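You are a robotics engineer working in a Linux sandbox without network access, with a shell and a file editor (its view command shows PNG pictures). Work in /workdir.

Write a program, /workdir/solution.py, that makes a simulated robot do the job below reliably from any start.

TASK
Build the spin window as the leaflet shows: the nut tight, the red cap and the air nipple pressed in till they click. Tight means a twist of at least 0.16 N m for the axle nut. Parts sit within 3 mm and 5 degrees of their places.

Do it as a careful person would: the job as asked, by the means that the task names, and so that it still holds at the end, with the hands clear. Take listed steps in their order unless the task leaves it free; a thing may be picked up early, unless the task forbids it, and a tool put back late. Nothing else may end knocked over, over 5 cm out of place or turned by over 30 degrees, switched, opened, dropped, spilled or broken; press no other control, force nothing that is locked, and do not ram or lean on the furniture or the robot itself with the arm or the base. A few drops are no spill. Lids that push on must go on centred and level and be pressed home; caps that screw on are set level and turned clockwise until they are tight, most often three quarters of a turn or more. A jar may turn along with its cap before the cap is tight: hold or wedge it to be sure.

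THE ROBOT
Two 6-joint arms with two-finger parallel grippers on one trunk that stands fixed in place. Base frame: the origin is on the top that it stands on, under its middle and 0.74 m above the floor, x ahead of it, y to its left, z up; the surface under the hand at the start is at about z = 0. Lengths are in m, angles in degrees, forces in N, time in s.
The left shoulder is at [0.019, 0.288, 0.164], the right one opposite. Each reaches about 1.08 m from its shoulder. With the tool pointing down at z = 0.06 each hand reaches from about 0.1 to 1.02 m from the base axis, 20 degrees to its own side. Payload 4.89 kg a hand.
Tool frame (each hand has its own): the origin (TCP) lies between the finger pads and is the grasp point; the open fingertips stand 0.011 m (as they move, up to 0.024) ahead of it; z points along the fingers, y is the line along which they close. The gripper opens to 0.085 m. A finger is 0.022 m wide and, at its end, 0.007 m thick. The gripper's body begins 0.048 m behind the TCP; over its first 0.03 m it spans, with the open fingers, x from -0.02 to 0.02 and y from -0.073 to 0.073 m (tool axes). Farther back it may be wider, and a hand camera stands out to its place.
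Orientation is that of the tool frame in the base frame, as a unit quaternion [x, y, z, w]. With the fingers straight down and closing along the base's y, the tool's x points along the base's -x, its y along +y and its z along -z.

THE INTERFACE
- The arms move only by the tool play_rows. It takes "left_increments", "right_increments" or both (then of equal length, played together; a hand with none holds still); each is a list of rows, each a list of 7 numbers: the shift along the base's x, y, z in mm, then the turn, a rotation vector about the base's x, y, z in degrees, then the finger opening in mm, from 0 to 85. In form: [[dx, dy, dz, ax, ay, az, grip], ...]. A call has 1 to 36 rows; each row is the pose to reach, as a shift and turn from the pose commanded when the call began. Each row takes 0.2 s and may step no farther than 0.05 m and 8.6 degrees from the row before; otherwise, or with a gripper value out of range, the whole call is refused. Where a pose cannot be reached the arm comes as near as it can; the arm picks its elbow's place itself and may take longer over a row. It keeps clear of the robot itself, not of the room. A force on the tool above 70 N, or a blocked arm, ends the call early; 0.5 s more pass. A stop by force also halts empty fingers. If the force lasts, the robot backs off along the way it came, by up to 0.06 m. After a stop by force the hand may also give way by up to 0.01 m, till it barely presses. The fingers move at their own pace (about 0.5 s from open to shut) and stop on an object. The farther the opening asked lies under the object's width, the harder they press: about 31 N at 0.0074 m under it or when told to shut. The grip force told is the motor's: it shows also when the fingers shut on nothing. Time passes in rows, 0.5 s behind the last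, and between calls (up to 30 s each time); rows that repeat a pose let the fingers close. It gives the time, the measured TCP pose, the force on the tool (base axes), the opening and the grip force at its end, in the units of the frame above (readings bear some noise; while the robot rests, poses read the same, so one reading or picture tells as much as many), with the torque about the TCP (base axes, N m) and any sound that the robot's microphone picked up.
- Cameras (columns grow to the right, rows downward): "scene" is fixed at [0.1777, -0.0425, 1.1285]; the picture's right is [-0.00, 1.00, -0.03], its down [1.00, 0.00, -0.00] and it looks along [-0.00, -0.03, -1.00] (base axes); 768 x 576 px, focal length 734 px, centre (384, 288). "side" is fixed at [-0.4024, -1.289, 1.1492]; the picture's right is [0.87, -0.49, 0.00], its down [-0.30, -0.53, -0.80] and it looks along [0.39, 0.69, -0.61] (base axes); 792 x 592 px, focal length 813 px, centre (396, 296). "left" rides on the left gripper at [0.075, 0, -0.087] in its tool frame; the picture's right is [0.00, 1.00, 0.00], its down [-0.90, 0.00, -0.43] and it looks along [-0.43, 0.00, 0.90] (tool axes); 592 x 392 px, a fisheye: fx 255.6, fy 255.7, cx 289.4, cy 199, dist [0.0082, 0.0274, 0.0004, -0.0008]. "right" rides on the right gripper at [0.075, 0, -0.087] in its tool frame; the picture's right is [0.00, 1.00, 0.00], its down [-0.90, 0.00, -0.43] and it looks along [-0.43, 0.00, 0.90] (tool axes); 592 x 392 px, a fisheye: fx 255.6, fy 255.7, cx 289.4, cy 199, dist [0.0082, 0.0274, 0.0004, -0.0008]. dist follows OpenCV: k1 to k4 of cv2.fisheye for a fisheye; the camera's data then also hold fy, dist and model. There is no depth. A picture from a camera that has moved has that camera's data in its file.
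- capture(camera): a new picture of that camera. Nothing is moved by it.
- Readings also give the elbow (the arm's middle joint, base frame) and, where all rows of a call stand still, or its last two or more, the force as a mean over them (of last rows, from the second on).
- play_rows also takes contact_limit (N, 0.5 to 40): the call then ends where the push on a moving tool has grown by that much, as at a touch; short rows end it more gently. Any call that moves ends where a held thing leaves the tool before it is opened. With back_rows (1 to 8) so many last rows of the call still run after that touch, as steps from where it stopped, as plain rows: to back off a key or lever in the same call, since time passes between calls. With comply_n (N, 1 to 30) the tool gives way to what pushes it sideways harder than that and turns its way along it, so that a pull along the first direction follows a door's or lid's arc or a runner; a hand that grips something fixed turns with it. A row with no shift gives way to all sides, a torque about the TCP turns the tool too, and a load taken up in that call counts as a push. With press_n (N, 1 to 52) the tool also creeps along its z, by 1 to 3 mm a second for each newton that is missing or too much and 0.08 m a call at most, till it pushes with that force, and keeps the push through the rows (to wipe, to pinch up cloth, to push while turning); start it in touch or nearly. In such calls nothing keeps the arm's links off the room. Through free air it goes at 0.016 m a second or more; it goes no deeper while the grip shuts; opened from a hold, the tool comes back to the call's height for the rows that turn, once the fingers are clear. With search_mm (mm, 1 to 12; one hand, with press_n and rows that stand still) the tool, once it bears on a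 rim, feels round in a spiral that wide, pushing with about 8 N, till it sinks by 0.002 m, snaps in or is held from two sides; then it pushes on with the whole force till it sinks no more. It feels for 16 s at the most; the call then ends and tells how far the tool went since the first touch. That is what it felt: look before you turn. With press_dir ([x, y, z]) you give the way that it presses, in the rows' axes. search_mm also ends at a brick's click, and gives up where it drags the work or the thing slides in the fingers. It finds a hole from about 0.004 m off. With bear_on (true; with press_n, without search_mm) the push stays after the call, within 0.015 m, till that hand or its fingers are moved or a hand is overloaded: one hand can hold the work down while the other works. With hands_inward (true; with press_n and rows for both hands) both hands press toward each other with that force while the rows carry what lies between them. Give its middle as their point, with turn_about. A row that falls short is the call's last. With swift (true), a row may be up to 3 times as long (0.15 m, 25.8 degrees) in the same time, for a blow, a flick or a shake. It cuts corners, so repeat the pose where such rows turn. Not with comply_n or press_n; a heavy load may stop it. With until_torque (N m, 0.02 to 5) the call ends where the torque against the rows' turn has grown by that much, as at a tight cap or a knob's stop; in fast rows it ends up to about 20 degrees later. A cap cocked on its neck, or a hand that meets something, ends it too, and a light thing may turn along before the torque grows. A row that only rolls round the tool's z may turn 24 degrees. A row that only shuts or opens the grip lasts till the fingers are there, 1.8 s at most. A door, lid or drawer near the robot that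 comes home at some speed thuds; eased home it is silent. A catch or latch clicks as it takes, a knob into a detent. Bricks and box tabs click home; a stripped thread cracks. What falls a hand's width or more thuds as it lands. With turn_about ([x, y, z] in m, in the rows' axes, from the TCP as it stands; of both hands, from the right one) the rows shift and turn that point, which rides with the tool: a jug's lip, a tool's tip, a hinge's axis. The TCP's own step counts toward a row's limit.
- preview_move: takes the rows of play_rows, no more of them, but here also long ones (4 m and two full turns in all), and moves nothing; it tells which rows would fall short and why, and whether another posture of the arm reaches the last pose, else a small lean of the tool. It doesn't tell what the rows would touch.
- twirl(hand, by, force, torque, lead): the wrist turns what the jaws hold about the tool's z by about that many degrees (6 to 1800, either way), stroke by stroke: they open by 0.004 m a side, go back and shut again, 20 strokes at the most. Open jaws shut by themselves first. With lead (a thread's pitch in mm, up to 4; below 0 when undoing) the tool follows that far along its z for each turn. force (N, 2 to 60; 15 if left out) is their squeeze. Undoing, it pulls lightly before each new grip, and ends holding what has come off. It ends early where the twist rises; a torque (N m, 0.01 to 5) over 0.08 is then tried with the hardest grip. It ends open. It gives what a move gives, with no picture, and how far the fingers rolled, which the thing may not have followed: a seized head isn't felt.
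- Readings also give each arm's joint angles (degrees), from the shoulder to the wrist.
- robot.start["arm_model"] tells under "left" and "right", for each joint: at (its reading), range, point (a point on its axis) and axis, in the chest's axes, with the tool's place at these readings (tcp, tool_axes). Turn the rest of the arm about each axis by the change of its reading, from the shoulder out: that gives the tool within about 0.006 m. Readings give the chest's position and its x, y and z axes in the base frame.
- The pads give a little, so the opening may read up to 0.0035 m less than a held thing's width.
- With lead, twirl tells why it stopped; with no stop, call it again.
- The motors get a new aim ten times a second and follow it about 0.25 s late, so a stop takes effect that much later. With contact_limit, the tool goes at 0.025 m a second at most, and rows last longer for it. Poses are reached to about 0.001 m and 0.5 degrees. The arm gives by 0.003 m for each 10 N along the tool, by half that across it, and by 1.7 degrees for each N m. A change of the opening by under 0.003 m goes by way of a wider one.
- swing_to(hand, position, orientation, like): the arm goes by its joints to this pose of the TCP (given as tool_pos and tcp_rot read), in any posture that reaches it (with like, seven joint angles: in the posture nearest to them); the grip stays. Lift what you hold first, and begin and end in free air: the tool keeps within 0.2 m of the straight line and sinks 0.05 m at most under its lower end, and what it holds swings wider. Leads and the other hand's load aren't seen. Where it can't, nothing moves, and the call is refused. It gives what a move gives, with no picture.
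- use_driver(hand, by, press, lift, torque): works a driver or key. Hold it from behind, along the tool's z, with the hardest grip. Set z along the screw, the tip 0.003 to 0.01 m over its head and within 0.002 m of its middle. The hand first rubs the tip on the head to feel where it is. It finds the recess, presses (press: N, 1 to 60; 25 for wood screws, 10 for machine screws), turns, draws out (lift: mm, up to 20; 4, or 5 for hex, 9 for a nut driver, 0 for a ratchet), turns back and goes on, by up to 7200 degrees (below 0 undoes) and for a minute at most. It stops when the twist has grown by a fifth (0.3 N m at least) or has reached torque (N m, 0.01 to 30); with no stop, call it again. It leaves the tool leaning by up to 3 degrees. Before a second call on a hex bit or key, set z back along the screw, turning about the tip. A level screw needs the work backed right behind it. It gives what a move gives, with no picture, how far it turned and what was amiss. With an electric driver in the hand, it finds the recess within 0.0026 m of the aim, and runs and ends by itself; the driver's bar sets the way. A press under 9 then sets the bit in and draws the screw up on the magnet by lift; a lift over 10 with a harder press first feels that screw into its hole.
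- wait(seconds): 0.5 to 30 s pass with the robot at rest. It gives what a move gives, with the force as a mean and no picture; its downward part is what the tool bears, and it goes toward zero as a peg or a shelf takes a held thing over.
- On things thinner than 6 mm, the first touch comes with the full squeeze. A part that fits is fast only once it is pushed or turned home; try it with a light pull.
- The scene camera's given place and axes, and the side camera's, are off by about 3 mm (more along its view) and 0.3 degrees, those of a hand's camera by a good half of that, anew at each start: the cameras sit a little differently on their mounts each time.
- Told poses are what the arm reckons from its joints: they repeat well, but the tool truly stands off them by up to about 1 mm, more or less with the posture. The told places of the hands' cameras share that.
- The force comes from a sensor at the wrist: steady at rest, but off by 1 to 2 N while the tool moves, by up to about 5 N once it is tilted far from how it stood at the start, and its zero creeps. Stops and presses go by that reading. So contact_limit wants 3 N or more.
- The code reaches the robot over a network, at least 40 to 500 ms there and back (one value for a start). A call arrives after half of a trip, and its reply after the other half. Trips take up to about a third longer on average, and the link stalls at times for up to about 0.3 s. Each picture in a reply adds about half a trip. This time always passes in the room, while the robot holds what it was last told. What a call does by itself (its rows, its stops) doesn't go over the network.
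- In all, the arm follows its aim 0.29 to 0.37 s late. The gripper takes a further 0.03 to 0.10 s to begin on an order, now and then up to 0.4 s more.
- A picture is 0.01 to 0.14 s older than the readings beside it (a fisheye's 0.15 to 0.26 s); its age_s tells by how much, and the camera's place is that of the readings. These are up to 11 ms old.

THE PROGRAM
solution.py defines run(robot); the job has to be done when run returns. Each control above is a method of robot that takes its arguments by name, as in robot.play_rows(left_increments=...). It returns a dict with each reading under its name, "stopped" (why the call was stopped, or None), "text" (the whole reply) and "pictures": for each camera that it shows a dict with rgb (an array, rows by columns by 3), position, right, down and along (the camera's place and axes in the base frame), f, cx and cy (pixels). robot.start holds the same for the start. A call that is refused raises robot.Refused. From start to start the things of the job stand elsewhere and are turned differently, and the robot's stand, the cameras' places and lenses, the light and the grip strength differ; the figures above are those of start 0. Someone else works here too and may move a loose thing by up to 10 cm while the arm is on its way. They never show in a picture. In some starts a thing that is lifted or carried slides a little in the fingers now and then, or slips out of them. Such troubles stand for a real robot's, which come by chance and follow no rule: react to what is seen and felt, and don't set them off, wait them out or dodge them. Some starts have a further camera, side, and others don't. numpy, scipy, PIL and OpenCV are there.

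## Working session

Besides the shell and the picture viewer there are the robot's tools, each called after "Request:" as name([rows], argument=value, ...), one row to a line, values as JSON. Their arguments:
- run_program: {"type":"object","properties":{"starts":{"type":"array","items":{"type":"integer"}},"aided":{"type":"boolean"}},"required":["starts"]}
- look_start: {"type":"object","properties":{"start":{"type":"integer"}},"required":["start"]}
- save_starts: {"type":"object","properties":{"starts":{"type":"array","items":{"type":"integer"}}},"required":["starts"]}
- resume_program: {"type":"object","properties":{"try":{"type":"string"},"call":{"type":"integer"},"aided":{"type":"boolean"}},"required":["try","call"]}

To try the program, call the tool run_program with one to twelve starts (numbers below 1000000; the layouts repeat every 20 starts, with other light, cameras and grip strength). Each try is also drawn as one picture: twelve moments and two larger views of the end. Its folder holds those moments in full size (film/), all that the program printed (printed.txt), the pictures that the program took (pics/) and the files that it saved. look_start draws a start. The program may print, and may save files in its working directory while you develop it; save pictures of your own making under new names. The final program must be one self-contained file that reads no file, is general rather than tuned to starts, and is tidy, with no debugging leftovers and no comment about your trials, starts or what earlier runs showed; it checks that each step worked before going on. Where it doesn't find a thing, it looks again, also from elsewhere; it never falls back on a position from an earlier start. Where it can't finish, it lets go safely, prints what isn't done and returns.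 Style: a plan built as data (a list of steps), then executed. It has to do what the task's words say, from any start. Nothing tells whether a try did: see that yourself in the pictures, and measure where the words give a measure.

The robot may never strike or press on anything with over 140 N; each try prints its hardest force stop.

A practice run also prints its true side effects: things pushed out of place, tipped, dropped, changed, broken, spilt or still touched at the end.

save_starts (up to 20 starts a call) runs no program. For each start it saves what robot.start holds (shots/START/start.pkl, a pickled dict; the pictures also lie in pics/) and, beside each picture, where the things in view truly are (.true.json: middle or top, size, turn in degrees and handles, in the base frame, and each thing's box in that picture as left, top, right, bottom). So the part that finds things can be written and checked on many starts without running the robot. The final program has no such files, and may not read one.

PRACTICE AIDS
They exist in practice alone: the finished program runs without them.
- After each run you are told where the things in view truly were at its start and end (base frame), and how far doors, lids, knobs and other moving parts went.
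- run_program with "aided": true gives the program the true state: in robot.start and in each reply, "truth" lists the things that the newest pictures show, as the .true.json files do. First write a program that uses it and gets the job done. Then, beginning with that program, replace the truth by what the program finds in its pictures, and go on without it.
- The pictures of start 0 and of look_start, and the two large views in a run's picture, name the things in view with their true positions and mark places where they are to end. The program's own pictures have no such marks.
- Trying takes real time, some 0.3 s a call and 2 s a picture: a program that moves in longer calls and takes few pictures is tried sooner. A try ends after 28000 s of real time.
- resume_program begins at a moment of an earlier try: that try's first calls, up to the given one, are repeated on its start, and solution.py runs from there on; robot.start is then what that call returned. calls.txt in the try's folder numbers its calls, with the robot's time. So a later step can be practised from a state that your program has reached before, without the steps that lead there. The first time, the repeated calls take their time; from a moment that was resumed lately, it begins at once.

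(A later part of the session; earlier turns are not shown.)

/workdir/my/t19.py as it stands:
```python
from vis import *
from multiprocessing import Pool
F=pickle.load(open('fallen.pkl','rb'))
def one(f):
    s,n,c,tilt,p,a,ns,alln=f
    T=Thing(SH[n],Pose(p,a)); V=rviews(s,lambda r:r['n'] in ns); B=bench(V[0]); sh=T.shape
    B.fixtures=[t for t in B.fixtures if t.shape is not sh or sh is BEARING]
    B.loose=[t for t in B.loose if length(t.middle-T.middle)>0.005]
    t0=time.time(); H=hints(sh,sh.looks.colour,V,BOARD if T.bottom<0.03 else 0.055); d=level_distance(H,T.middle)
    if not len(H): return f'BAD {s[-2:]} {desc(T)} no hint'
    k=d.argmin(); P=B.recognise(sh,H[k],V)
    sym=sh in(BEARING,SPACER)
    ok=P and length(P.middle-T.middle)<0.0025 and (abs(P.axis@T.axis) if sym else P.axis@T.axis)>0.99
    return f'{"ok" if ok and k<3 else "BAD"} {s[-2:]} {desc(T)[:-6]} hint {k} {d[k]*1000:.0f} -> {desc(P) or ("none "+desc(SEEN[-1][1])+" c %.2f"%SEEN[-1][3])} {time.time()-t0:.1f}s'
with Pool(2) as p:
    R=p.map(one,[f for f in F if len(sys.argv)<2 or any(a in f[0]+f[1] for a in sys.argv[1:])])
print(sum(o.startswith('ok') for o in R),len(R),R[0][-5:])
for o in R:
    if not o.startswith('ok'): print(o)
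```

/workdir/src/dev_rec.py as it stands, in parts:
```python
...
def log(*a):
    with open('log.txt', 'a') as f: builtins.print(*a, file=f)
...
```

Request:
run_program(starts=[81,83,84,86,87,89,91,93,94,95,96,97], aided=true)

```text
start 81: the program ran to its end; ended at 1254 s after 915 calls; force stops 1, the hardest at 70 N; side effects: none; picture: runs/015_start81/film.png
truly, at the start (base frame, m): window housing middle [0.168, -0.132, 0.036], turned -174.0 degrees; motor stator middle [0.407, 0.099, 0.015], turned 178.0 degrees; ball bearing middle [0.235, 0.025, 0.018], turned -90.0 degrees; bearing spacer middle [0.305, 0.025, 0.02], turned -90.0 degrees; ball bearing middle [0.235, 0.088, 0.018], turned -90.0 degrees; rotor middle [0.281, 0.203, 0.032], turned 30.0 degrees; glass disc middle [0.371, -0.236, 0.011], turned -149.0 degrees; guard ring middle [0.363, -0.563, 0.019], turned -9.0 degrees; axle nut middle [0.404, -0.438, 0.024], turned 124.0 degrees; hub cap middle [0.151, -0.269, 0.009], turned 16.0 degrees; air nipple middle [0.178, 0.128, 0.021], turned 95.0 degrees; blue t-shirt middle [0.569, -0.543, 0.044], its own corners (two of the hem, then the upper outer ends) [[0.568, -0.42, 0.002], [0.576, -0.562, 0.001], [0.473, -0.441, 0.001], [0.626, -0.471, 0.001]], the middle of its top edge [0.535, -0.679, 0.005], 13% lying open; leaflet middle [0.574, -0.109, 0.133], turned -93.0 degrees; grey t-shirt middle [0.564, 0.252, 0.054], its own corners (two of the hem, then the upper outer ends) [[0.535, 0.164, 0.002], [0.553, 0.212, 0.001], [0.625, 0.149, 0.017], [0.607, 0.18, 0.005]], the middle of its top edge [0.569, 0.282, 0.098], 10% lying open; setting block middle [0.492, -0.035, 0.767], turned -90.0 degrees; collet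 board middle [0.495, 0.225, 0.709], turned -90.0 degrees
truly, at the end (base frame, m): window housing middle [0.164, -0.142, 0.036], turned -176.0 degrees; motor stator middle [0.184, -0.14, 0.019], turned -160.0 degrees; ball bearing middle [0.184, -0.14, 0.052], turned -58.0 degrees; bearing spacer middle [0.184, -0.14, 0.042], turned 110.0 degrees; ball bearing middle [0.184, -0.14, 0.032], turned -120.0 degrees; rotor middle [0.184, -0.14, 0.04], turned 76.0 degrees; glass disc middle [0.185, -0.14, 0.066], turned -170.0 degrees; guard ring middle [0.184, -0.14, 0.054], turned 165.0 degrees; axle nut middle [0.184, -0.14, 0.072], turned 177.0 degrees; hub cap middle [0.184, -0.14, 0.087], turned 32.0 degrees; air nipple middle [0.09, -0.147, 0.041], turned -174.0 degrees; glass board middle [0.305, -0.42, 0.01], turned -90.0 degrees; blue t-shirt middle [0.569, -0.543, 0.044], its own corners (two of the hem, then the upper outer ends) [[0.568, -0.42, 0.002], [0.576, -0.562, 0.001], [0.473, -0.441, 0.001], [0.626, -0.471, 0.001]], the middle of its top edge [0.535, -0.679, 0.005], 13% lying open; leaflet middle [0.574, -0.109, 0.133], turned -93.0 degrees
The spin window is built.

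start 83: the program ran to its end; ended at 934 s after 675 calls; force stops 0; side effects: none; picture: runs/015_start83/film.png
truly, at the start (base frame, m): window housing middle [0.334, -0.104, 0.036], turned -94.0 degrees; motor stator middle [0.393, 0.195, 0.015], turned -104.0 degrees; ball bearing middle [0.288, 0.078, 0.018], turned -93.0 degrees; bearing spacer middle [0.358, 0.074, 0.02], turned -93.0 degrees; ball bearing middle [0.291, 0.141, 0.018], turned -93.0 degrees; rotor middle [0.139, 0.14, 0.027], turned -59.0 degrees; glass disc middle [0.388, -0.293, 0.022], turned -89.0 degrees; guard ring middle [0.371, -0.496, 0.02], turned -96.0 degrees; axle nut middle [0.276, -0.249, 0.024], turned -108.0 degrees; hub cap middle [0.463, -0.109, 0.009], turned 135.0 degrees; air nipple middle [0.217, -0.102, 0.021], turned 23.0 degrees; blue t-shirt middle [0.619, -0.493, 0.044], its own corners (two of the hem, then the upper outer ends) [[0.618, -0.37, 0.002], [0.626, -0.512, 0.001], [0.523, -0.392, 0.001], [0.676, -0.422, 0.001]], the middle of its top edge [0.585, -0.63, 0.005], 13% lying open; leaflet middle [0.638, -0.068, 0.133], turned -94.0 degrees; glass board middle [0.339, -0.371, 0.01], turned -89.0 degrees; grey t-shirt middle [0.614, 0.302, 0.054], its own corners (two of the hem, then the upper outer ends) [[0.585, 0.214, 0.002], [0.603, 0.262, 0.001], [0.676, 0.199, 0.017], [0.657, 0.229, 0.005]], the middle of its top edge [0.619, 0.331, 0.098], 10% lying open; motor board middle [0.361, 0.134, 0.011], turned -93.0 degrees
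truly, at the end (base frame, m): window housing middle [0.334, -0.104, 0.036], turned -94.0 degrees; motor stator middle [0.335, -0.084, 0.019], turned -90.0 degrees; ball bearing middle [0.335, -0.084, 0.052], turned -82.0 degrees; bearing spacer middle [0.335, -0.084, 0.042], turned -71.0 degrees; ball bearing middle [0.335, -0.084, 0.032], turned -110.0 degrees; rotor middle [0.335, -0.084, 0.04], turned -118.0 degrees; glass disc middle [0.335, -0.084, 0.066], turned -133.0 degrees; guard ring middle [0.335, -0.084, 0.054], turned 114.0 degrees; axle nut middle [0.335, -0.084, 0.072], turned -84.0 degrees; hub cap middle [0.335, -0.084, 0.087], turned 151.0 degrees; air nipple middle [0.329, -0.178, 0.041], turned 84.0 degrees; glass board middle [0.339, -0.371, 0.01], turned -89.0 degrees; blue t-shirt middle [0.619, -0.493, 0.044], its own corners (two of the hem, then the upper outer ends) [[0.618, -0.37, 0.002], [0.626, -0.512, 0.001], [0.523, -0.392, 0.001], [0.676, -0.422, 0.001]], the middle of its top edge [0.585, -0.63, 0.005], 13% lying open
The spin window is built.

start 84: the program ran to its end; ended at 700 s after 468 calls; force stops 2, the hardest at 70 N; side effects: none; picture: runs/015_start84/film.png
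truly, at the start (base frame, m): window housing middle [0.332, -0.049, 0.036], turned 96.0 degrees; motor stator middle [0.192, 0.172, 0.007], turned -5.0 degrees; ball bearing middle [0.285, 0.125, 0.018], turned -90.0 degrees; bearing spacer middle [0.355, 0.125, 0.02], turned -90.0 degrees; ball bearing middle [0.285, 0.188, 0.018], turned -90.0 degrees; rotor middle [0.484, 0.095, 0.032], turned 173.0 degrees; glass disc middle [0.339, -0.269, 0.018], turned 109.0 degrees; guard ring middle [0.402, -0.427, 0.02], turned -80.0 degrees; axle nut middle [0.181, -0.257, 0.016], turned 22.0 degrees; hub cap middle [0.46, -0.054, 0.009], turned -108.0 degrees; air nipple middle [0.226, 0.116, 0.021], turned -41.0 degrees; blue t-shirt middle [0.619, -0.443, 0.044], its own corners (two of the hem, then the upper outer ends) [[0.618, -0.32, 0.002], [0.626, -0.462, 0.001], [0.523, -0.341, 0.001], [0.676, -0.371, 0.001]], the middle of its top edge [0.585, -0.579, 0.005], 13% lying open; grey t-shirt middle [0.614, 0.352, 0.054], its own corners (two of the hem, then the upper outer ends) [[0.585, 0.264, 0.002], [0.603, 0.312, 0.001], [0.675, 0.249, 0.017], [0.657, 0.28, 0.005]], the middle of its top edge [0.619, 0.382, 0.098], 10% lying open; leaflet middle [0.634, -0.029, 0.133], turned -89.0 degrees; glass board middle [0.355, -0.32, 0.01], turned -90.0 degrees; motor board middle [0.355, 0.185, 0.011], turned -90.0 degrees
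truly, at the end (base frame, m): window housing middle [0.33, -0.057, 0.036], turned 95.0 degrees; motor stator middle [0.332, -0.077, 0.019], turned -14.0 degrees; ball bearing middle [0.332, -0.077, 0.032], turned -113.0 degrees; bearing spacer middle [0.349, -0.034, 0.018], turned -169.0 degrees; ball bearing middle [0.285, 0.188, 0.018], turned -90.0 degrees; rotor middle [0.484, 0.095, 0.032], turned 173.0 degrees; glass disc middle [0.339, -0.269, 0.018], turned 109.0 degrees; guard ring middle [0.402, -0.427, 0.02], turned -80.0 degrees; axle nut middle [0.181, -0.257, 0.016], turned 22.0 degrees; hub cap middle [0.46, -0.054, 0.009], turned -108.0 degrees; air nipple middle [0.226, 0.116, 0.021], turned -41.0 degrees; motor board middle [0.355, 0.185, 0.011], turned -90.0 degrees; leaflet middle [0.634, -0.029, 0.133], turned -89.0 degrees; glass board middle [0.355, -0.32, 0.01], turned -90.0 degrees
Stopping, as the bearing spacer could not be fitted.
The hand may not be clear, as the left arm was stopped (stopped in row 3 (left hand): the held thing left the tool; the commanded pose is now the measured one).
Not done: bearing spacer, ball bearing, rotor, glass disc, axle nut, hub cap, guard ring, air nipple

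start 86: the program ran to its end; ended at 970 s after 709 calls; force stops 0; side effects: none; picture: runs/015_start86/film.png
truly, at the start (base frame, m): window housing middle [0.34, 0.061, 0.036], turned -87.0 degrees; motor stator middle [0.367, 0.423, 0.007], turned 66.0 degrees; ball bearing middle [0.285, 0.225, 0.018], turned -90.0 degrees; bearing spacer middle [0.355, 0.225, 0.02], turned -90.0 degrees; ball bearing middle [0.285, 0.288, 0.018], turned -90.0 degrees; rotor middle [0.208, 0.086, 0.027], turned 24.0 degrees; glass disc middle [0.167, -0.25, 0.012], turned 63.0 degrees; guard ring middle [0.351, -0.349, 0.02], turned -115.0 degrees; axle nut middle [0.493, 0.045, 0.016], turned 99.0 degrees; hub cap middle [0.23, -0.071, 0.014], turned -89.0 degrees; air nipple middle [0.169, 0.213, 0.021], turned 43.0 degrees; leaflet middle [0.648, 0.062, 0.133], turned -96.0 degrees; grey t-shirt middle [0.614, 0.452, 0.054], its own corners (two of the hem, then the upper outer ends) [[0.585, 0.364, 0.002], [0.603, 0.412, 0.001], [0.676, 0.349, 0.017], [0.657, 0.379, 0.005]], the middle of its top edge [0.619, 0.481, 0.098], 10% lying open; motor board middle [0.355, 0.285, 0.011], turned -90.0 degrees; blue t-shirt middle [0.619, -0.343, 0.044], its own corners (two of the hem, then the upper outer ends) [[0.618, -0.22, 0.002], [0.626, -0.362, 0.001], [0.523, -0.242, 0.001], [0.676, -0.272, 0.001]], the middle of its top edge [0.585, -0.48, 0.005], 13% lying open; glass board middle [0.328, -0.229, 0.01], turned -94.0 degrees
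truly, at the end (base frame, m): window housing middle [0.339, 0.061, 0.036], turned -87.0 degrees; motor stator middle [0.338, 0.08, 0.019], turned 3.0 degrees; ball bearing middle [0.338, 0.08, 0.032], turned -97.0 degrees; bearing spacer middle [0.338, 0.081, 0.042], turned -35.0 degrees; ball bearing middle [0.338, 0.081, 0.052], turned -74.0 degrees; rotor middle [0.338, 0.081, 0.04], turned 25.0 degrees; glass disc middle [0.338, 0.081, 0.066], turned 126.0 degrees; guard ring middle [0.337, 0.081, 0.054], turned -150.0 degrees; axle nut middle [0.338, 0.08, 0.072], turned 138.0 degrees; hub cap middle [0.338, 0.08, 0.086], turned -135.0 degrees; air nipple middle [0.343, -0.013, 0.041], turned 100.0 degrees; blue t-shirt middle [0.619, -0.343, 0.044], its own corners (two of the hem, then the upper outer ends) [[0.618, -0.22, 0.002], [0.626, -0.362, 0.001], [0.523, -0.242, 0.001], [0.676, -0.272, 0.001]], the middle of its top edge [0.585, -0.48, 0.005], 13% lying open; glass board middle [0.328, -0.229, 0.01], turned -94.0 degrees
The spin window is built.

start 87: the program ran to its end; ended at 1032 s after 708 calls; force stops 0; side effects: none; picture: runs/015_start87/film.png
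truly, at the start (base frame, m): window housing middle [0.327, 0.014, 0.036], turned -26.0 degrees; motor stator middle [0.174, 0.316, 0.012], turned 50.0 degrees; ball bearing middle [0.235, 0.175, 0.018], turned -90.0 degrees; bearing spacer middle [0.305, 0.175, 0.02], turned -90.0 degrees; ball bearing middle [0.235, 0.238, 0.018], turned -90.0 degrees; rotor middle [0.299, 0.403, 0.027], turned 58.0 degrees; glass disc middle [0.36, -0.186, 0.022], turned -96.0 degrees; guard ring middle [0.256, -0.35, 0.02], turned 119.0 degrees; axle nut middle [0.175, -0.18, 0.016], turned -123.0 degrees; hub cap middle [0.173, -0.116, 0.009], turned -154.0 degrees; air nipple middle [0.424, 0.166, 0.029], turned 120.0 degrees; grey t-shirt middle [0.564, 0.402, 0.054], its own corners (two of the hem, then the upper outer ends) [[0.535, 0.314, 0.002], [0.553, 0.362, 0.001], [0.626, 0.299, 0.017], [0.607, 0.329, 0.005]], the middle of its top edge [0.569, 0.431, 0.098], 10% lying open; leaflet middle [0.582, -0.001, 0.133], turned -89.0 degrees; blue t-shirt middle [0.569, -0.393, 0.044], its own corners (two of the hem, then the upper outer ends) [[0.568, -0.27, 0.002], [0.576, -0.412, 0.001], [0.473, -0.292, 0.001], [0.626, -0.322, 0.001]], the middle of its top edge [0.535, -0.53, 0.005], 13% lying open; glass board middle [0.302, -0.258, 0.01], turned -96.0 degrees
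truly, at the end (base frame, m): window housing middle [0.326, 0.014, 0.036], turned -26.0 degrees; motor stator middle [0.308, 0.022, 0.019], turned -66.0 degrees; ball bearing middle [0.308, 0.022, 0.032], turned -66.0 degrees; bearing spacer middle [0.308, 0.022, 0.042], turned -108.0 degrees; ball bearing middle [0.308, 0.022, 0.052], turned -89.0 degrees; rotor middle [0.308, 0.022, 0.04], turned 1.0 degrees; glass disc middle [0.307, 0.022, 0.066], turned -50.0 degrees; guard ring middle [0.308, 0.023, 0.054], turned 145.0 degrees; axle nut middle [0.308, 0.022, 0.072], turned -80.0 degrees; hub cap middle [0.308, 0.022, 0.086], turned -171.0 degrees; air nipple middle [0.392, -0.019, 0.041], turned 60.0 degrees; blue t-shirt middle [0.569, -0.393, 0.044], its own corners (two of the hem, then the upper outer ends) [[0.568, -0.27, 0.002], [0.576, -0.412, 0.001], [0.473, -0.292, 0.001], [0.626, -0.322, 0.001]], the middle of its top edge [0.535, -0.53, 0.005], 13% lying open; glass board middle [0.302, -0.258, 0.01], turned -96.0 degrees
The spin window is built.

start 89: the program ran to its end; ended at 771 s after 534 calls; force stops 1, the hardest at 70 N; side effects: none; picture: runs/015_start89/film.png
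truly, at the start (base frame, m): window housing middle [0.307, 0.039, 0.036], turned -2.0 degrees; motor stator middle [0.206, 0.345, 0.015], turned 78.0 degrees; ball bearing middle [0.223, 0.228, 0.018], turned -91.0 degrees; bearing spacer middle [0.293, 0.226, 0.02], turned -91.0 degrees; ball bearing middle [0.224, 0.291, 0.018], turned -91.0 degrees; rotor middle [0.406, 0.168, 0.032], turned -116.0 degrees; glass disc middle [0.348, -0.125, 0.022], turned -82.0 degrees; guard ring middle [0.325, -0.29, 0.02], turned -166.0 degrees; axle nut middle [0.44, 0.021, 0.016], turned 124.0 degrees; hub cap middle [0.147, -0.006, 0.009], turned -33.0 degrees; air nipple middle [0.17, 0.118, 0.021], turned 3.0 degrees; leaflet middle [0.583, 0.088, 0.133], turned -90.0 degrees; grey t-shirt middle [0.564, 0.452, 0.054], its own corners (two of the hem, then the upper outer ends) [[0.535, 0.364, 0.002], [0.553, 0.412, 0.001], [0.626, 0.349, 0.017], [0.607, 0.379, 0.005]], the middle of its top edge [0.569, 0.481, 0.098], 10% lying open; blue t-shirt middle [0.569, -0.343, 0.044], its own corners (two of the hem, then the upper outer ends) [[0.568, -0.22, 0.002], [0.576, -0.362, 0.001], [0.473, -0.242, 0.001], [0.626, -0.272, 0.001]], the middle of its top edge [0.535, -0.48, 0.005], 13% lying open; glass board middle [0.309, -0.21, 0.01], turned -82.0 degrees
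truly, at the end (base frame, m): window housing middle [0.304, 0.029, 0.036], turned 3.0 degrees; motor stator middle [0.284, 0.028, 0.019], turned 25.0 degrees; ball bearing middle [0.284, 0.028, 0.032], turned -117.0 degrees; bearing spacer middle [0.281, 0.073, 0.018], turned -119.0 degrees; ball bearing middle [0.224, 0.291, 0.018], turned -91.0 degrees; rotor middle [0.406, 0.168, 0.032], turned -116.0 degrees; glass disc middle [0.348, -0.125, 0.022], turned -82.0 degrees; guard ring middle [0.325, -0.29, 0.02], turned -166.0 degrees; axle nut middle [0.44, 0.021, 0.016], turned 124.0 degrees; hub cap middle [0.147, -0.006, 0.009], turned -33.0 degrees; air nipple middle [0.17, 0.118, 0.021], turned 3.0 degrees; motor board middle [0.294, 0.286, 0.011], turned -91.0 degrees; leaflet middle [0.583, 0.088, 0.133], turned -90.0 degrees; glass board middle [0.309, -0.21, 0.01], turned -82.0 degrees
Stopping, as the bearing spacer could not be fitted.
The hand may not be clear, as the left arm was stopped (stopped in row 3 (left hand): the held thing left the tool; the commanded pose is now the measured one).
Not done: bearing spacer, ball bearing, rotor, glass disc, axle nut, hub cap, guard ring, air nipple

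start 91: the program ran to its end; ended at 1338 s after 919 calls; force stops 0; side effects: none; picture: runs/015_start91/film.png
truly, at the start (base frame, m): window housing middle [0.292, -0.004, 0.036], turned -161.0 degrees; motor stator middle [0.228, 0.389, 0.007], turned 113.0 degrees; ball bearing middle [0.243, 0.199, 0.018], turned -95.0 degrees; bearing spacer middle [0.313, 0.193, 0.02], turned -95.0 degrees; ball bearing middle [0.248, 0.262, 0.018], turned -95.0 degrees; rotor middle [0.126, 0.185, 0.027], turned 169.0 degrees; glass disc middle [0.366, -0.186, 0.022], turned -90.0 degrees; guard ring middle [0.346, -0.37, 0.02], turned -23.0 degrees; axle nut middle [0.2, -0.317, 0.024], turned 0.0 degrees; hub cap middle [0.15, -0.149, 0.009], turned -44.0 degrees; air nipple middle [0.341, 0.344, 0.029], turned -69.0 degrees; leaflet middle [0.592, 0.008, 0.133], turned -93.0 degrees; grey t-shirt middle [0.564, 0.402, 0.054], its own corners (two of the hem, then the upper outer ends) [[0.535, 0.314, 0.002], [0.553, 0.362, 0.001], [0.626, 0.299, 0.017], [0.607, 0.329, 0.005]], the middle of its top edge [0.569, 0.431, 0.098], 10% lying open; blue t-shirt middle [0.569, -0.393, 0.044], its own corners (two of the hem, then the upper outer ends) [[0.568, -0.27, 0.002], [0.576, -0.412, 0.001], [0.473, -0.292, 0.001], [0.626, -0.322, 0.001]], the middle of its top edge [0.535, -0.53, 0.005], 13% lying open; glass board middle [0.316, -0.264, 0.01], turned -90.0 degrees; motor board middle [0.318, 0.253, 0.011], turned -95.0 degrees
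truly, at the end (base frame, m): window housing middle [0.292, -0.004, 0.036], turned -161.0 degrees; motor stator middle [0.311, 0.003, 0.019], turned 53.0 degrees; ball bearing middle [0.311, 0.003, 0.032], turned -120.0 degrees; bearing spacer middle [0.311, 0.003, 0.042], turned 15.0 degrees; ball bearing middle [0.311, 0.002, 0.052], turned -63.0 degrees; rotor middle [0.311, 0.002, 0.04], turned 150.0 degrees; glass disc middle [0.311, 0.002, 0.066], turned -52.0 degrees; guard ring middle [0.311, 0.003, 0.054], turned 103.0 degrees; axle nut middle [0.311, 0.002, 0.072], turned -1.0 degrees; hub cap middle [0.311, 0.003, 0.087], turned -94.0 degrees; air nipple middle [0.222, -0.028, 0.041], turned -61.0 degrees; grey t-shirt middle [0.564, 0.402, 0.054], its own corners (two of the hem, then the upper outer ends) [[0.535, 0.314, 0.002], [0.553, 0.362, 0.001], [0.626, 0.299, 0.017], [0.607, 0.329, 0.005]], the middle of its top edge [0.569, 0.431, 0.098], 10% lying open; motor board middle [0.318, 0.253, 0.011], turned -95.0 degrees; collet board middle [0.495, 0.375, 0.709], turned -90.0 degrees
The spin window is built.

start 93: the program ran to its end; ended at 659 s after 447 calls; force stops 4, the hardest at 70 N; side effects: none; picture: runs/015_start93/film.png
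truly, at the start (base frame, m): window housing middle [0.368, -0.05, 0.036], turned 121.0 degrees; motor stator middle [0.392, 0.304, 0.011], turned 118.0 degrees; ball bearing middle [0.285, 0.125, 0.018], turned -90.0 degrees; bearing spacer middle [0.355, 0.125, 0.02], turned -90.0 degrees; ball bearing middle [0.285, 0.188, 0.018], turned -90.0 degrees; rotor middle [0.214, 0.139, 0.032], turned 153.0 degrees; glass disc middle [0.426, -0.261, 0.022], turned -93.0 degrees; guard ring middle [0.349, -0.463, 0.02], turned 163.0 degrees; axle nut middle [0.222, -0.147, 0.016], turned -68.0 degrees; hub cap middle [0.258, -0.293, 0.017], turned 77.0 degrees; air nipple middle [0.367, 0.093, 0.029], turned 56.0 degrees; grey t-shirt middle [0.614, 0.352, 0.054], its own corners (two of the hem, then the upper outer ends) [[0.585, 0.264, 0.002], [0.603, 0.312, 0.001], [0.675, 0.249, 0.017], [0.657, 0.28, 0.005]], the middle of its top edge [0.619, 0.382, 0.098], 10% lying open; leaflet middle [0.643, -0.026, 0.133], turned -89.0 degrees; motor board middle [0.355, 0.185, 0.011], turned -90.0 degrees; blue t-shirt middle [0.619, -0.443, 0.044], its own corners (two of the hem, then the upper outer ends) [[0.618, -0.32, 0.002], [0.626, -0.462, 0.001], [0.523, -0.341, 0.001], [0.676, -0.371, 0.001]], the middle of its top edge [0.585, -0.579, 0.005], 13% lying open; glass board middle [0.372, -0.336, 0.01], turned -93.0 degrees
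truly, at the end (base frame, m): window housing middle [0.368, -0.05, 0.036], turned 121.0 degrees; motor stator middle [0.378, -0.067, 0.019], turned 90.0 degrees; ball bearing middle [0.378, -0.067, 0.032], turned -120.0 degrees; bearing spacer middle [0.366, -0.025, 0.018], turned -21.0 degrees; ball bearing middle [0.285, 0.188, 0.018], turned -90.0 degrees; rotor middle [0.214, 0.139, 0.032], turned 153.0 degrees; glass disc middle [0.426, -0.261, 0.022], turned -93.0 degrees; guard ring middle [0.349, -0.463, 0.02], turned 163.0 degrees; axle nut middle [0.222, -0.147, 0.016], turned -68.0 degrees; hub cap middle [0.258, -0.293, 0.017], turned 77.0 degrees; air nipple middle [0.367, 0.093, 0.029], turned 56.0 degrees; grey t-shirt middle [0.614, 0.352, 0.054], its own corners (two of the hem, then the upper outer ends) [[0.585, 0.264, 0.002], [0.603, 0.312, 0.001], [0.675, 0.249, 0.017], [0.657, 0.28, 0.005]], the middle of its top edge [0.619, 0.382, 0.098], 10% lying open; motor board middle [0.355, 0.185, 0.011], turned -90.0 degrees
Stopping, as the bearing spacer could not be fitted.
Not done: bearing spacer, ball bearing, rotor, glass disc, axle nut, hub cap, guard ring, air nipple

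start 94: the program ran to its end; ended at 542 s after 430 calls; force stops 0; side effects: none; picture: runs/015_start94/film.png
truly, at the start (base frame, m): window housing middle [0.282, -0.003, 0.036], turned -82.0 degrees; motor stator middle [0.296, 0.271, 0.015], turned -169.0 degrees; ball bearing middle [0.222, 0.171, 0.018], turned -89.0 degrees; bearing spacer middle [0.292, 0.173, 0.02], turned -89.0 degrees; ball bearing middle [0.221, 0.234, 0.018], turned -89.0 degrees; rotor middle [0.249, 0.398, 0.027], turned -170.0 degrees; glass disc middle [0.355, -0.192, 0.022], turned -90.0 degrees; guard ring middle [0.278, -0.402, 0.02], turned 30.0 degrees; axle nut middle [0.454, -0.177, 0.016], turned -148.0 degrees; hub cap middle [0.153, 0.009, 0.009], turned 3.0 degrees; air nipple middle [0.396, 0.062, 0.021], turned 155.0 degrees; leaflet middle [0.599, 0.08, 0.133], turned -91.0 degrees; blue t-shirt middle [0.569, -0.393, 0.044], its own corners (two of the hem, then the upper outer ends) [[0.568, -0.27, 0.002], [0.576, -0.412, 0.001], [0.473, -0.292, 0.001], [0.626, -0.322, 0.001]], the middle of its top edge [0.535, -0.53, 0.005], 13% lying open; grey t-shirt middle [0.564, 0.402, 0.054], its own corners (two of the hem, then the upper outer ends) [[0.535, 0.314, 0.002], [0.553, 0.362, 0.001], [0.626, 0.299, 0.017], [0.607, 0.329, 0.005]], the middle of its top edge [0.569, 0.431, 0.098], 10% lying open; glass board middle [0.305, -0.27, 0.01], turned -90.0 degrees; motor board middle [0.291, 0.233, 0.011], turned -89.0 degrees
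truly, at the end (base frame, m): window housing middle [0.29, 0.005, 0.036], turned -87.0 degrees; motor stator middle [0.289, 0.025, 0.019], turned 166.0 degrees; ball bearing middle [0.222, 0.171, 0.018], turned -89.0 degrees; bearing spacer middle [0.313, 0.055, 0.021], turned -82.0 degrees; ball bearing middle [0.289, 0.025, 0.032], turned -99.0 degrees; rotor middle [0.249, 0.398, 0.027], turned -170.0 degrees; glass disc middle [0.355, -0.192, 0.022], turned -90.0 degrees; guard ring middle [0.278, -0.402, 0.02], turned 30.0 degrees; axle nut middle [0.454, -0.177, 0.016], turned -148.0 degrees; hub cap middle [0.153, 0.009, 0.009], turned 3.0 degrees; air nipple middle [0.396, 0.062, 0.021], turned 155.0 degrees; blue t-shirt middle [0.569, -0.393, 0.044], its own corners (two of the hem, then the upper outer ends) [[0.568, -0.27, 0.002], [0.576, -0.412, 0.001], [0.473, -0.292, 0.001], [0.626, -0.322, 0.001]], the middle of its top edge [0.535, -0.53, 0.005], 13% lying open; glass board middle [0.305, -0.27, 0.01], turned -90.0 degrees; end mill board middle [0.495, -0.345, 0.717], turned -90.0 degrees
Stopping, as the bearing spacer was not found.
Not done: bearing spacer, ball bearing, rotor, glass disc, axle nut, hub cap, guard ring, air nipple

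start 95: the program ran to its end; ended at 1308 s after 745 calls; force stops 0; side effects: none; picture: runs/015_start95/film.png
truly, at the start (base frame, m): window housing middle [0.276, -0.006, 0.036], turned -81.0 degrees; motor stator middle [0.365, 0.334, 0.015], turned -54.0 degrees; ball bearing middle [0.235, 0.175, 0.018], turned -90.0 degrees; bearing spacer middle [0.305, 0.175, 0.02], turned -90.0 degrees; ball bearing middle [0.235, 0.238, 0.018], turned -90.0 degrees; rotor middle [0.242, 0.329, 0.035], turned -177.0 degrees; glass disc middle [0.349, -0.201, 0.022], turned -90.0 degrees; guard ring middle [0.321, -0.421, 0.02], turned 25.0 degrees; axle nut middle [0.433, 0.029, 0.016], turned -36.0 degrees; hub cap middle [0.1, -0.054, 0.009], turned 49.0 degrees; air nipple middle [0.379, 0.131, 0.021], turned -13.0 degrees; leaflet middle [0.599, 0.041, 0.133], turned -90.0 degrees; grey t-shirt middle [0.564, 0.402, 0.054], its own corners (two of the hem, then the upper outer ends) [[0.535, 0.314, 0.002], [0.553, 0.362, 0.001], [0.626, 0.299, 0.017], [0.607, 0.329, 0.005]], the middle of its top edge [0.569, 0.431, 0.098], 10% lying open; blue t-shirt middle [0.569, -0.393, 0.044], its own corners (two of the hem, then the upper outer ends) [[0.568, -0.27, 0.002], [0.576, -0.412, 0.001], [0.473, -0.292, 0.001], [0.626, -0.322, 0.001]], the middle of its top edge [0.535, -0.53, 0.005], 13% lying open; motor board middle [0.305, 0.235, 0.011], turned -90.0 degrees; glass board middle [0.299, -0.279, 0.01], turned -90.0 degrees
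truly, at the end (base frame, m): window housing middle [0.276, -0.007, 0.036], turned -81.0 degrees; motor stator middle [0.273, 0.013, 0.019], turned -51.0 degrees; ball bearing middle [0.273, 0.013, 0.052], turned -59.0 degrees; bearing spacer middle [0.273, 0.013, 0.042], turned -57.0 degrees; ball bearing middle [0.273, 0.013, 0.032], turned -113.0 degrees; rotor middle [0.273, 0.013, 0.04], turned -139.0 degrees; glass disc middle [0.272, 0.013, 0.066], turned -140.0 degrees; guard ring middle [0.273, 0.013, 0.054], turned 148.0 degrees; axle nut middle [0.273, 0.013, 0.072], turned -4.0 degrees; hub cap middle [0.273, 0.013, 0.086], turned -76.0 degrees; air nipple middle [0.288, -0.08, 0.041], turned 51.0 degrees; blue t-shirt middle [0.569, -0.393, 0.044], its own corners (two of the hem, then the upper outer ends) [[0.568, -0.27, 0.002], [0.576, -0.412, 0.001], [0.473, -0.292, 0.001], [0.626, -0.322, 0.001]], the middle of its top edge [0.535, -0.53, 0.005], 13% lying open; glass board middle [0.299, -0.279, 0.01], turned -90.0 degrees
The spin window is built.

start 96: the program ran to its end; ended at 677 s after 521 calls; force stops 0; side effects: none; picture: runs/015_start96/film.png
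truly, at the start (base frame, m): window housing middle [0.255, 0.055, 0.036], turned -75.0 degrees; motor stator middle [0.341, 0.388, 0.015], turned 165.0 degrees; ball bearing middle [0.284, 0.231, 0.018], turned -92.0 degrees; bearing spacer middle [0.354, 0.229, 0.02], turned -92.0 degrees; ball bearing middle [0.286, 0.294, 0.018], turned -92.0 degrees; rotor middle [0.433, 0.058, 0.027], turned -79.0 degrees; glass disc middle [0.385, -0.141, 0.022], turned -87.0 degrees; guard ring middle [0.369, -0.331, 0.02], turned 91.0 degrees; axle nut middle [0.243, -0.182, 0.024], turned -172.0 degrees; hub cap middle [0.249, -0.315, 0.017], turned -137.0 degrees; air nipple middle [0.194, 0.242, 0.021], turned 62.0 degrees; grey t-shirt middle [0.614, 0.452, 0.054], its own corners (two of the hem, then the upper outer ends) [[0.585, 0.364, 0.002], [0.603, 0.412, 0.001], [0.676, 0.349, 0.017], [0.657, 0.379, 0.005]], the middle of its top edge [0.619, 0.481, 0.098], 10% lying open; leaflet middle [0.653, 0.091, 0.133], turned -95.0 degrees; motor board middle [0.356, 0.289, 0.011], turned -92.0 degrees; glass board middle [0.34, -0.222, 0.01], turned -87.0 degrees; blue t-shirt middle [0.619, -0.343, 0.044], its own corners (two of the hem, then the upper outer ends) [[0.618, -0.22, 0.002], [0.626, -0.362, 0.001], [0.523, -0.242, 0.001], [0.676, -0.272, 0.001]], the middle of its top edge [0.585, -0.48, 0.005], 13% lying open
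truly, at the end (base frame, m): window housing middle [0.255, 0.055, 0.036], turned -75.0 degrees; motor stator middle [0.25, 0.074, 0.019], turned 98.0 degrees; ball bearing middle [0.25, 0.074, 0.032], turned -83.0 degrees; bearing spacer middle [0.143, -0.151, 0.009], turned 45.0 degrees; ball bearing middle [0.286, 0.294, 0.018], turned -92.0 degrees; rotor middle [0.433, 0.058, 0.027], turned -79.0 degrees; glass disc middle [0.385, -0.141, 0.022], turned -87.0 degrees; guard ring middle [0.369, -0.331, 0.02], turned 91.0 degrees; axle nut middle [0.243, -0.182, 0.024], turned -172.0 degrees; hub cap middle [0.249, -0.315, 0.017], turned -137.0 degrees; air nipple middle [0.194, 0.242, 0.021], turned 62.0 degrees; grey t-shirt middle [0.614, 0.452, 0.054], its own corners (two of the hem, then the upper outer ends) [[0.585, 0.364, 0.002], [0.603, 0.412, 0.001], [0.676, 0.349, 0.017], [0.657, 0.379, 0.005]], the middle of its top edge [0.619, 0.481, 0.098], 10% lying open; motor board middle [0.356, 0.289, 0.011], turned -92.0 degrees; leaflet middle [0.653, 0.091, 0.133], turned -95.0 degrees
Stopping, as the bearing spacer could not be fitted.
Not done: bearing spacer, ball bearing, rotor, glass disc, axle nut, hub cap, guard ring, air nipple

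start 97: the program ran to its end; ended at 1117 s after 752 calls; force stops 0; side effects: none; picture: runs/015_start97/film.png
truly, at the start (base frame, m): window housing middle [0.3, -0.001, 0.036], turned 10.0 degrees; motor stator middle [0.167, 0.269, 0.011], turned -137.0 degrees; ball bearing middle [0.237, 0.196, 0.018], turned -91.0 degrees; bearing spacer middle [0.307, 0.195, 0.02], turned -91.0 degrees; ball bearing middle [0.238, 0.259, 0.018], turned -91.0 degrees; rotor middle [0.383, 0.308, 0.035], turned 125.0 degrees; glass disc middle [0.354, -0.206, 0.022], turned -90.0 degrees; guard ring middle [0.275, -0.385, 0.02], turned 77.0 degrees; axle nut middle [0.194, -0.182, 0.024], turned -7.0 degrees; hub cap middle [0.109, -0.135, 0.009], turned 143.0 degrees; air nipple middle [0.303, 0.273, 0.029], turned 93.0 degrees; grey t-shirt middle [0.564, 0.402, 0.054], its own corners (two of the hem, then the upper outer ends) [[0.535, 0.314, 0.002], [0.553, 0.362, 0.001], [0.626, 0.299, 0.017], [0.607, 0.329, 0.005]], the middle of its top edge [0.569, 0.431, 0.098], 10% lying open; leaflet middle [0.593, 0.033, 0.133], turned -89.0 degrees; motor board middle [0.308, 0.255, 0.011], turned -91.0 degrees; blue t-shirt middle [0.569, -0.393, 0.044], its own corners (two of the hem, then the upper outer ends) [[0.568, -0.27, 0.002], [0.576, -0.412, 0.001], [0.473, -0.292, 0.001], [0.626, -0.322, 0.001]], the middle of its top edge [0.535, -0.53, 0.005], 13% lying open; glass board middle [0.305, -0.284, 0.01], turned -90.0 degrees
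truly, at the end (base frame, m): window housing middle [0.299, -0.002, 0.036], turned 11.0 degrees; motor stator middle [0.28, -0.005, 0.019], turned -91.0 degrees; ball bearing middle [0.279, -0.005, 0.032], turned -134.0 degrees; bearing spacer middle [0.282, 0.024, 0.021], turned 171.0 degrees; ball bearing middle [0.238, 0.259, 0.018], turned -91.0 degrees; rotor middle [0.383, 0.308, 0.035], turned 125.0 degrees; glass disc middle [0.354, -0.206, 0.022], turned -90.0 degrees; guard ring middle [0.275, -0.385, 0.02], turned 77.0 degrees; axle nut middle [0.194, -0.182, 0.024], turned -7.0 degrees; hub cap middle [0.109, -0.135, 0.009], turned 143.0 degrees; air nipple middle [0.303, 0.273, 0.029], turned 93.0 degrees; blue t-shirt middle [0.569, -0.393, 0.044], its own corners (two of the hem, then the upper outer ends) [[0.568, -0.27, 0.002], [0.576, -0.412, 0.001], [0.473, -0.292, 0.001], [0.626, -0.322, 0.001]], the middle of its top edge [0.535, -0.53, 0.005], 13% lying open; glass board middle [0.305, -0.284, 0.01], turned -90.0 degrees
Stopping, as the bearing spacer could not be fitted.
Not done: bearing spacer, ball bearing, rotor, glass disc, axle nut, hub cap, guard ring, air nipple
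```

```bash
cd /workdir
cat > my/ev.sh <<'E'
#!/bin/bash
# ev.sh runs... : one line of events per run
for d in "$@"; do echo -n "${d##*start}: "; grep -E "^PRINT" $d/log.txt | sed -E 's/PRINT //; s/Trying again, as //; s/ foot .*//; s/DROPPED [a-z]+ /\/\/DROP /; s/the (left|right) arm was stopped \(stopped in row [0-9]+ \([a-z]+ hand\): //; s/; the commanded.*//; s/the held thing left the tool/SLIP/; s/the (motor |ball |bearing |glass |axle |hub |guard |air )?(stator|bearing|spacer|rotor|disc|nut|cap|ring|nipple) ?//; s/is not in the fingers/empty/; s/was found elsewhere/moved/; s/has to be stood up and taken anew/stand/; s/the fingers met something beside/met/; s/looks different from near by/differs/; s/[ .]+$//' | cut -c1-45 | uniq -c | sed -E 's/^ +1 //; s/^ +([0-9]+) /\1x /' | tr '\n' ','; echo; done
E
chmod +x my/ev.sh; my/ev.sh runs/015_*
```

```text
81: //DROP spacer,empty,the force on the tool passed its limit at 70 ,the left arm did not arrive,differs,the left arm did not arrive,5x met,2x the left arm did not arrive,stand,//DROP bearing,empty,//DROP disc,empty,//DROP ring,empty,The spin window is built,
83: //DROP spacer,empty,the left arm did not arrive,//DROP bearing,empty,//DROP disc,empty,//DROP ring,empty,The spin window is built,
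84: //DROP spacer,empty,the left arm did not arrive,met,the force on the tool passed its limit at 70 ,3x the left arm did not arrive,met,2x the left arm did not arrive,the force on the tool passed its limit at 70 ,met,4x the left arm did not arrive,Stopping, as could not be fitted,The hand may not be clear, as SLIP,Not done: bearing spacer, ball bearing, rotor,
86: SLIP,moved,//DROP spacer,empty,//DROP bearing,empty,//DROP disc,empty,//DROP ring,empty,The spin window is built,
87: //DROP spacer,empty,the right arm did not arrive,//DROP bearing,empty,//DROP disc,empty,//DROP ring,empty,moved,The spin window is built,
89: //DROP spacer,empty,8x met,the force on the tool passed its limit at 70 ,2x met,4x the left arm did not arrive,Stopping, as could not be fitted,The hand may not be clear, as SLIP,Not done: bearing spacer, ball bearing, rotor,
91: //DROP spacer,empty,2x differs,stand,differs,stand,4x differs,stand,differs,stand,//DROP bearing,empty,//DROP disc,empty,//DROP ring,empty,The spin window is built,
93: //DROP spacer,empty,the left arm did not arrive,the force on the tool passed its limit at 70 ,2x the left arm did not arrive,the force on the tool passed its limit at 70 ,the left arm did not arrive,the force on the tool passed its limit at 70 ,5x the left arm did not arrive,the force on the tool passed its limit at 70 ,2x the left arm did not arrive,Stopping, as could not be fitted,Not done: bearing spacer, ball bearing, rotor,
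94: //DROP spacer,empty,moved,3x met,the left arm did not arrive,Stopping, as was not found,Not done: bearing spacer, ball bearing, rotor,
95: //DROP spacer,empty,5x the left arm did not arrive,//DROP bearing,empty,//DROP disc,empty,//DROP ring,empty,The spin window is built,
96: //DROP spacer,empty,moved,could not be lined up,13x differs,Stopping, as could not be fitted,Not done: bearing spacer, ball bearing, rotor,
97: //DROP spacer,empty,moved,SLIP,differs,2x moved,differs,SLIP,2x moved,met,moved,differs,3x moved,Stopping, as could not be fitted,Not done: bearing spacer, ball bearing, rotor,
```

```bash
cd /workdir/my; python mkfallen.py 015_start{81,83,84,86,87,89,91,93,94,95,96,97} > /tmp/mk.out; grep -c . /tmp/mk.out; grep spacer /tmp/mk.out | awk '{print}' | sed -E 's/ spacer//g; s/mid \[[^]]*\]//; s/\[[0-9, ]*\]$//; s/ +/ /g; s/\. / /g' | tr '\n' ';' | cut -c1-2600; echo; python t19.py 015_ | cut -c1-170
```

```text
50
81 [217 -94 22.] 49 tilt 46 m 0.65 hd -111 ;81 [214 -95 22.] 43 tilt 39 m 0.64 hd -122 ;81 [215 -95 22.] 43 tilt 40 m 0.64 hd -122 ;81 [ 213 -104 22.] 38 tilt 35 m 0.57 hd -124 ;81 [ 213 -104 22.] 37 tilt 33 m 0.61 hd -121 ;81 [ 315 -105 6.] 0 tilt 1 m 0.69 hd 32 ;83 [342 -45 18.] 0 tilt 1 m 0.76 hd -136 ;84 [351 -26 18.] 0 tilt 1 m 0.61 hd -121 ;84 [349 -34 18.] 0 tilt 2 m 0.70 hd -134 ;86 [343 117 18.] 0 tilt 1 m 0.74 hd 148 ;87 [308 62 18.] 0 tilt 1 m 0.77 hd -76 ;89 [288 86 18.] 0 tilt 1 m 0.70 hd -174 ;89 [281 75 18.] 0 tilt 1 m 0.71 hd -138 ;89 [281 73 18.] 0 tilt 1 m 0.60 hd -89 ;91 [317 35 21.] 90 tilt 90 m 0.53 hd 84 ;91 [ 142 -249 9.] 90 tilt 90 m 0.57 hd 92 ;91 [ 140 -250 9.] 90 tilt 89 m 0.52 hd 135 ;91 [ 141 -249 9.] 90 tilt 88 m 0.52 hd 134 ;91 [140 -49 6.] 0 tilt 1 m 0.74 hd 10 ;93 [366 -25 18.] 0 tilt 2 m 0.70 hd -171 ;94 [303 37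 21.] 90 tilt 88 m 0.55 hd -171 ;94 [313 55 21.] 90 tilt 91 m 0.57 hd -170 ;95 [280 53 18.] 0 tilt 0 m 0.74 hd -139 ;96 [281 92 21.] 90 tilt 90 m 0.56 hd -133 ;96 [ 143 -151 9.] 90 tilt 92 m 0.44 hd 134 ;97 [283 24 21.] 90 tilt 89 m 0.58 hd -102 ;97 [282 24 21.] 90 tilt 93 m 0.45 hd -99 ;

36 50  0.4s
BAD 81 spacer mid [217.  -94.3  21.9] tilt 46  hint 0 2 -> spacer mid [216.4 -95.5  18. ] tilt 0 m 0.47 0.4s
BAD 81 spacer mid [214.4 -94.9  21.7] tilt 39  hint 0 2 -> spacer mid [213.7 -96.4  18. ] tilt 0 m 0.47 0.4s
BAD 81 spacer mid [214.7 -94.9  21.7] tilt 40  hint 0 2 -> spacer mid [213.9 -96.3  17.9] tilt 0 m 0.49 0.5s
BAD 81 spacer mid [ 212.4 -103.8   21.5] tilt 35  hint 0 0 -> spacer mid [ 211.3 -105.8   19.3] tilt 78 m 0.59 0.4s
BAD 81 spacer mid [ 212.3 -103.5   21.8] tilt 33  hint 0 1 -> spacer mid [ 211.5 -106.3   17.9] tilt 78 m 0.59 0.4s
BAD 83 earing mid [292.6  56.7  15.2] tilt 15  hint 0 1 -> earing mid [292.4  55.3  18. ] tilt 0 m 0.86 1.0s
BAD 89 stator mid [283.9  28.6  19. ] tilt 4  hint 0 1 -> none stator mid [283.7  28.4  18.5] tilt 5 m 0.64 c 0.70 1.3s
BAD 89 earing mid [283.7  28.1  31.9] tilt 1  hint 2 4 -> none earing mid [283.7  28.1  31.8] tilt 2 m 0.72 c 0.39 1.2s
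BAD 94 stator mid [288.9  25.2  18.7] tilt 5  hint 0 1 -> none stator mid [289.2  26.6  24.8] tilt 17 m 0.60 c 0.73 1.5s
BAD 94 spacer mid [313.2  55.5  20.9] tilt 91  hint 0 3 -> none spacer mid [313.3  55.6  20.4] tilt 90 m 0.56 c 0.92 0.4s
BAD 94 earing mid [289.2  25.3  31.8] tilt 1  hint 1 5 -> none earing mid [289.4  25.3  31.5] tilt 3 m 0.68 c 0.32 1.3s
BAD 96 spacer mid [ 143.  -152.     8.6] tilt 92  hint 0 1 -> spacer mid [ 142.4 -151.9   14. ] tilt 0 m 0.47 0.4s
BAD 97 spacer mid [282.9  24.1  20.9] tilt 89  hint 0 4 -> spacer mid [283.3  24.7  18.2] tilt 87 m 0.57 0.4s
BAD 97 spacer mid [282.4  24.4  21. ] tilt 93  hint 0 2 -> spacer mid [282.7  24.6  18.9] tilt 11 m 0.45 0.5s
```

```bash
cd /workdir; ls; ls src my runs | head -150; wc -l src/*.py; cat my/build.sh
```

```text
my
pics
runs
shots
solution.py
src
start0
my:
base0.py
build.sh
cam.py
data.py
ev.sh
fallen.pkl
gt.pkl
h.png
hm.py
hm2.py
leaf.png
lg.sh
m0.png
m1.png
m2.png
m3.png
m4.png
mkcache.py
mkfallen.py
mkgt.py
mounts.pkl
o.png
o2.png
old1
old2
smoke.py
sub.py
t1.py
t10.py
t11.py
t12.py
t13.py
t14.py
t15.out
t15.py
t16.py
t17.py
t18.py
t19.py
t2.py
t20.py
t3.py
t4.py
t5.py
t6.py
t7.py
t8.py
t9.py
truth.py
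vis.py

runs:
002_start19
003_start0
004_start0
005_start23
006_start3
007_start3
008_start3
009_start26
009_start38
010_start20
010_start21
010_start22
010_start24
010_start25
010_start27
010_start28
010_start30
010_start32
010_start33
011_start41
011_start43
012_start40
012_start42
012_start44
012_start45
012_start46
012_start47
012_start48
012_start49
012_start50
012_start51
012_start52
012_start58
013_start60
013_start62
013_start65
013_start68
013_start70
013_start72
014_start81
014_start83
014_start84
014_start86
014_start87
014_start89
014_start91
014_start93
014_start94
014_start95
014_start96
014_start97
015_start81
015_start83
015_start84
015_start86
015_start87
015_start89
015_start91
015_start93
015_start94
015_start95
015_start96
015_start97

src:
a_head.py
b_shapes.py
c_vision.py
c_w_find.py
d_motion.py
dev_collect.py
dev_drop.py
dev_rec.py
dev_run.py
e_bench.py
f_pick.py
g_build.py
h_plan.py
  144 src/a_head.py
  219 src/b_shapes.py
  236 src/c_vision.py
  111 src/c_w_find.py
  196 src/d_motion.py
   35 src/dev_collect.py
   19 src/dev_drop.py
   47 src/dev_rec.py
   37 src/dev_run.py
  175 src/e_bench.py
  196 src/f_pick.py
  200 src/g_build.py
   56 src/h_plan.py
 1671 total
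#!/bin/bash
# build.sh dev | final
cd /workdir
if [ "$1" = final ]; then cat src/[a-h]_*.py | grep -v '# dev$' > solution.py; else cat src/[a-h]_*.py src/dev_rec.py src/dev_run.py $2 > solution.py; fi
python -m pyflakes solution.py 2>/dev/null; python -c "import solution" && wc -l solution.py
```

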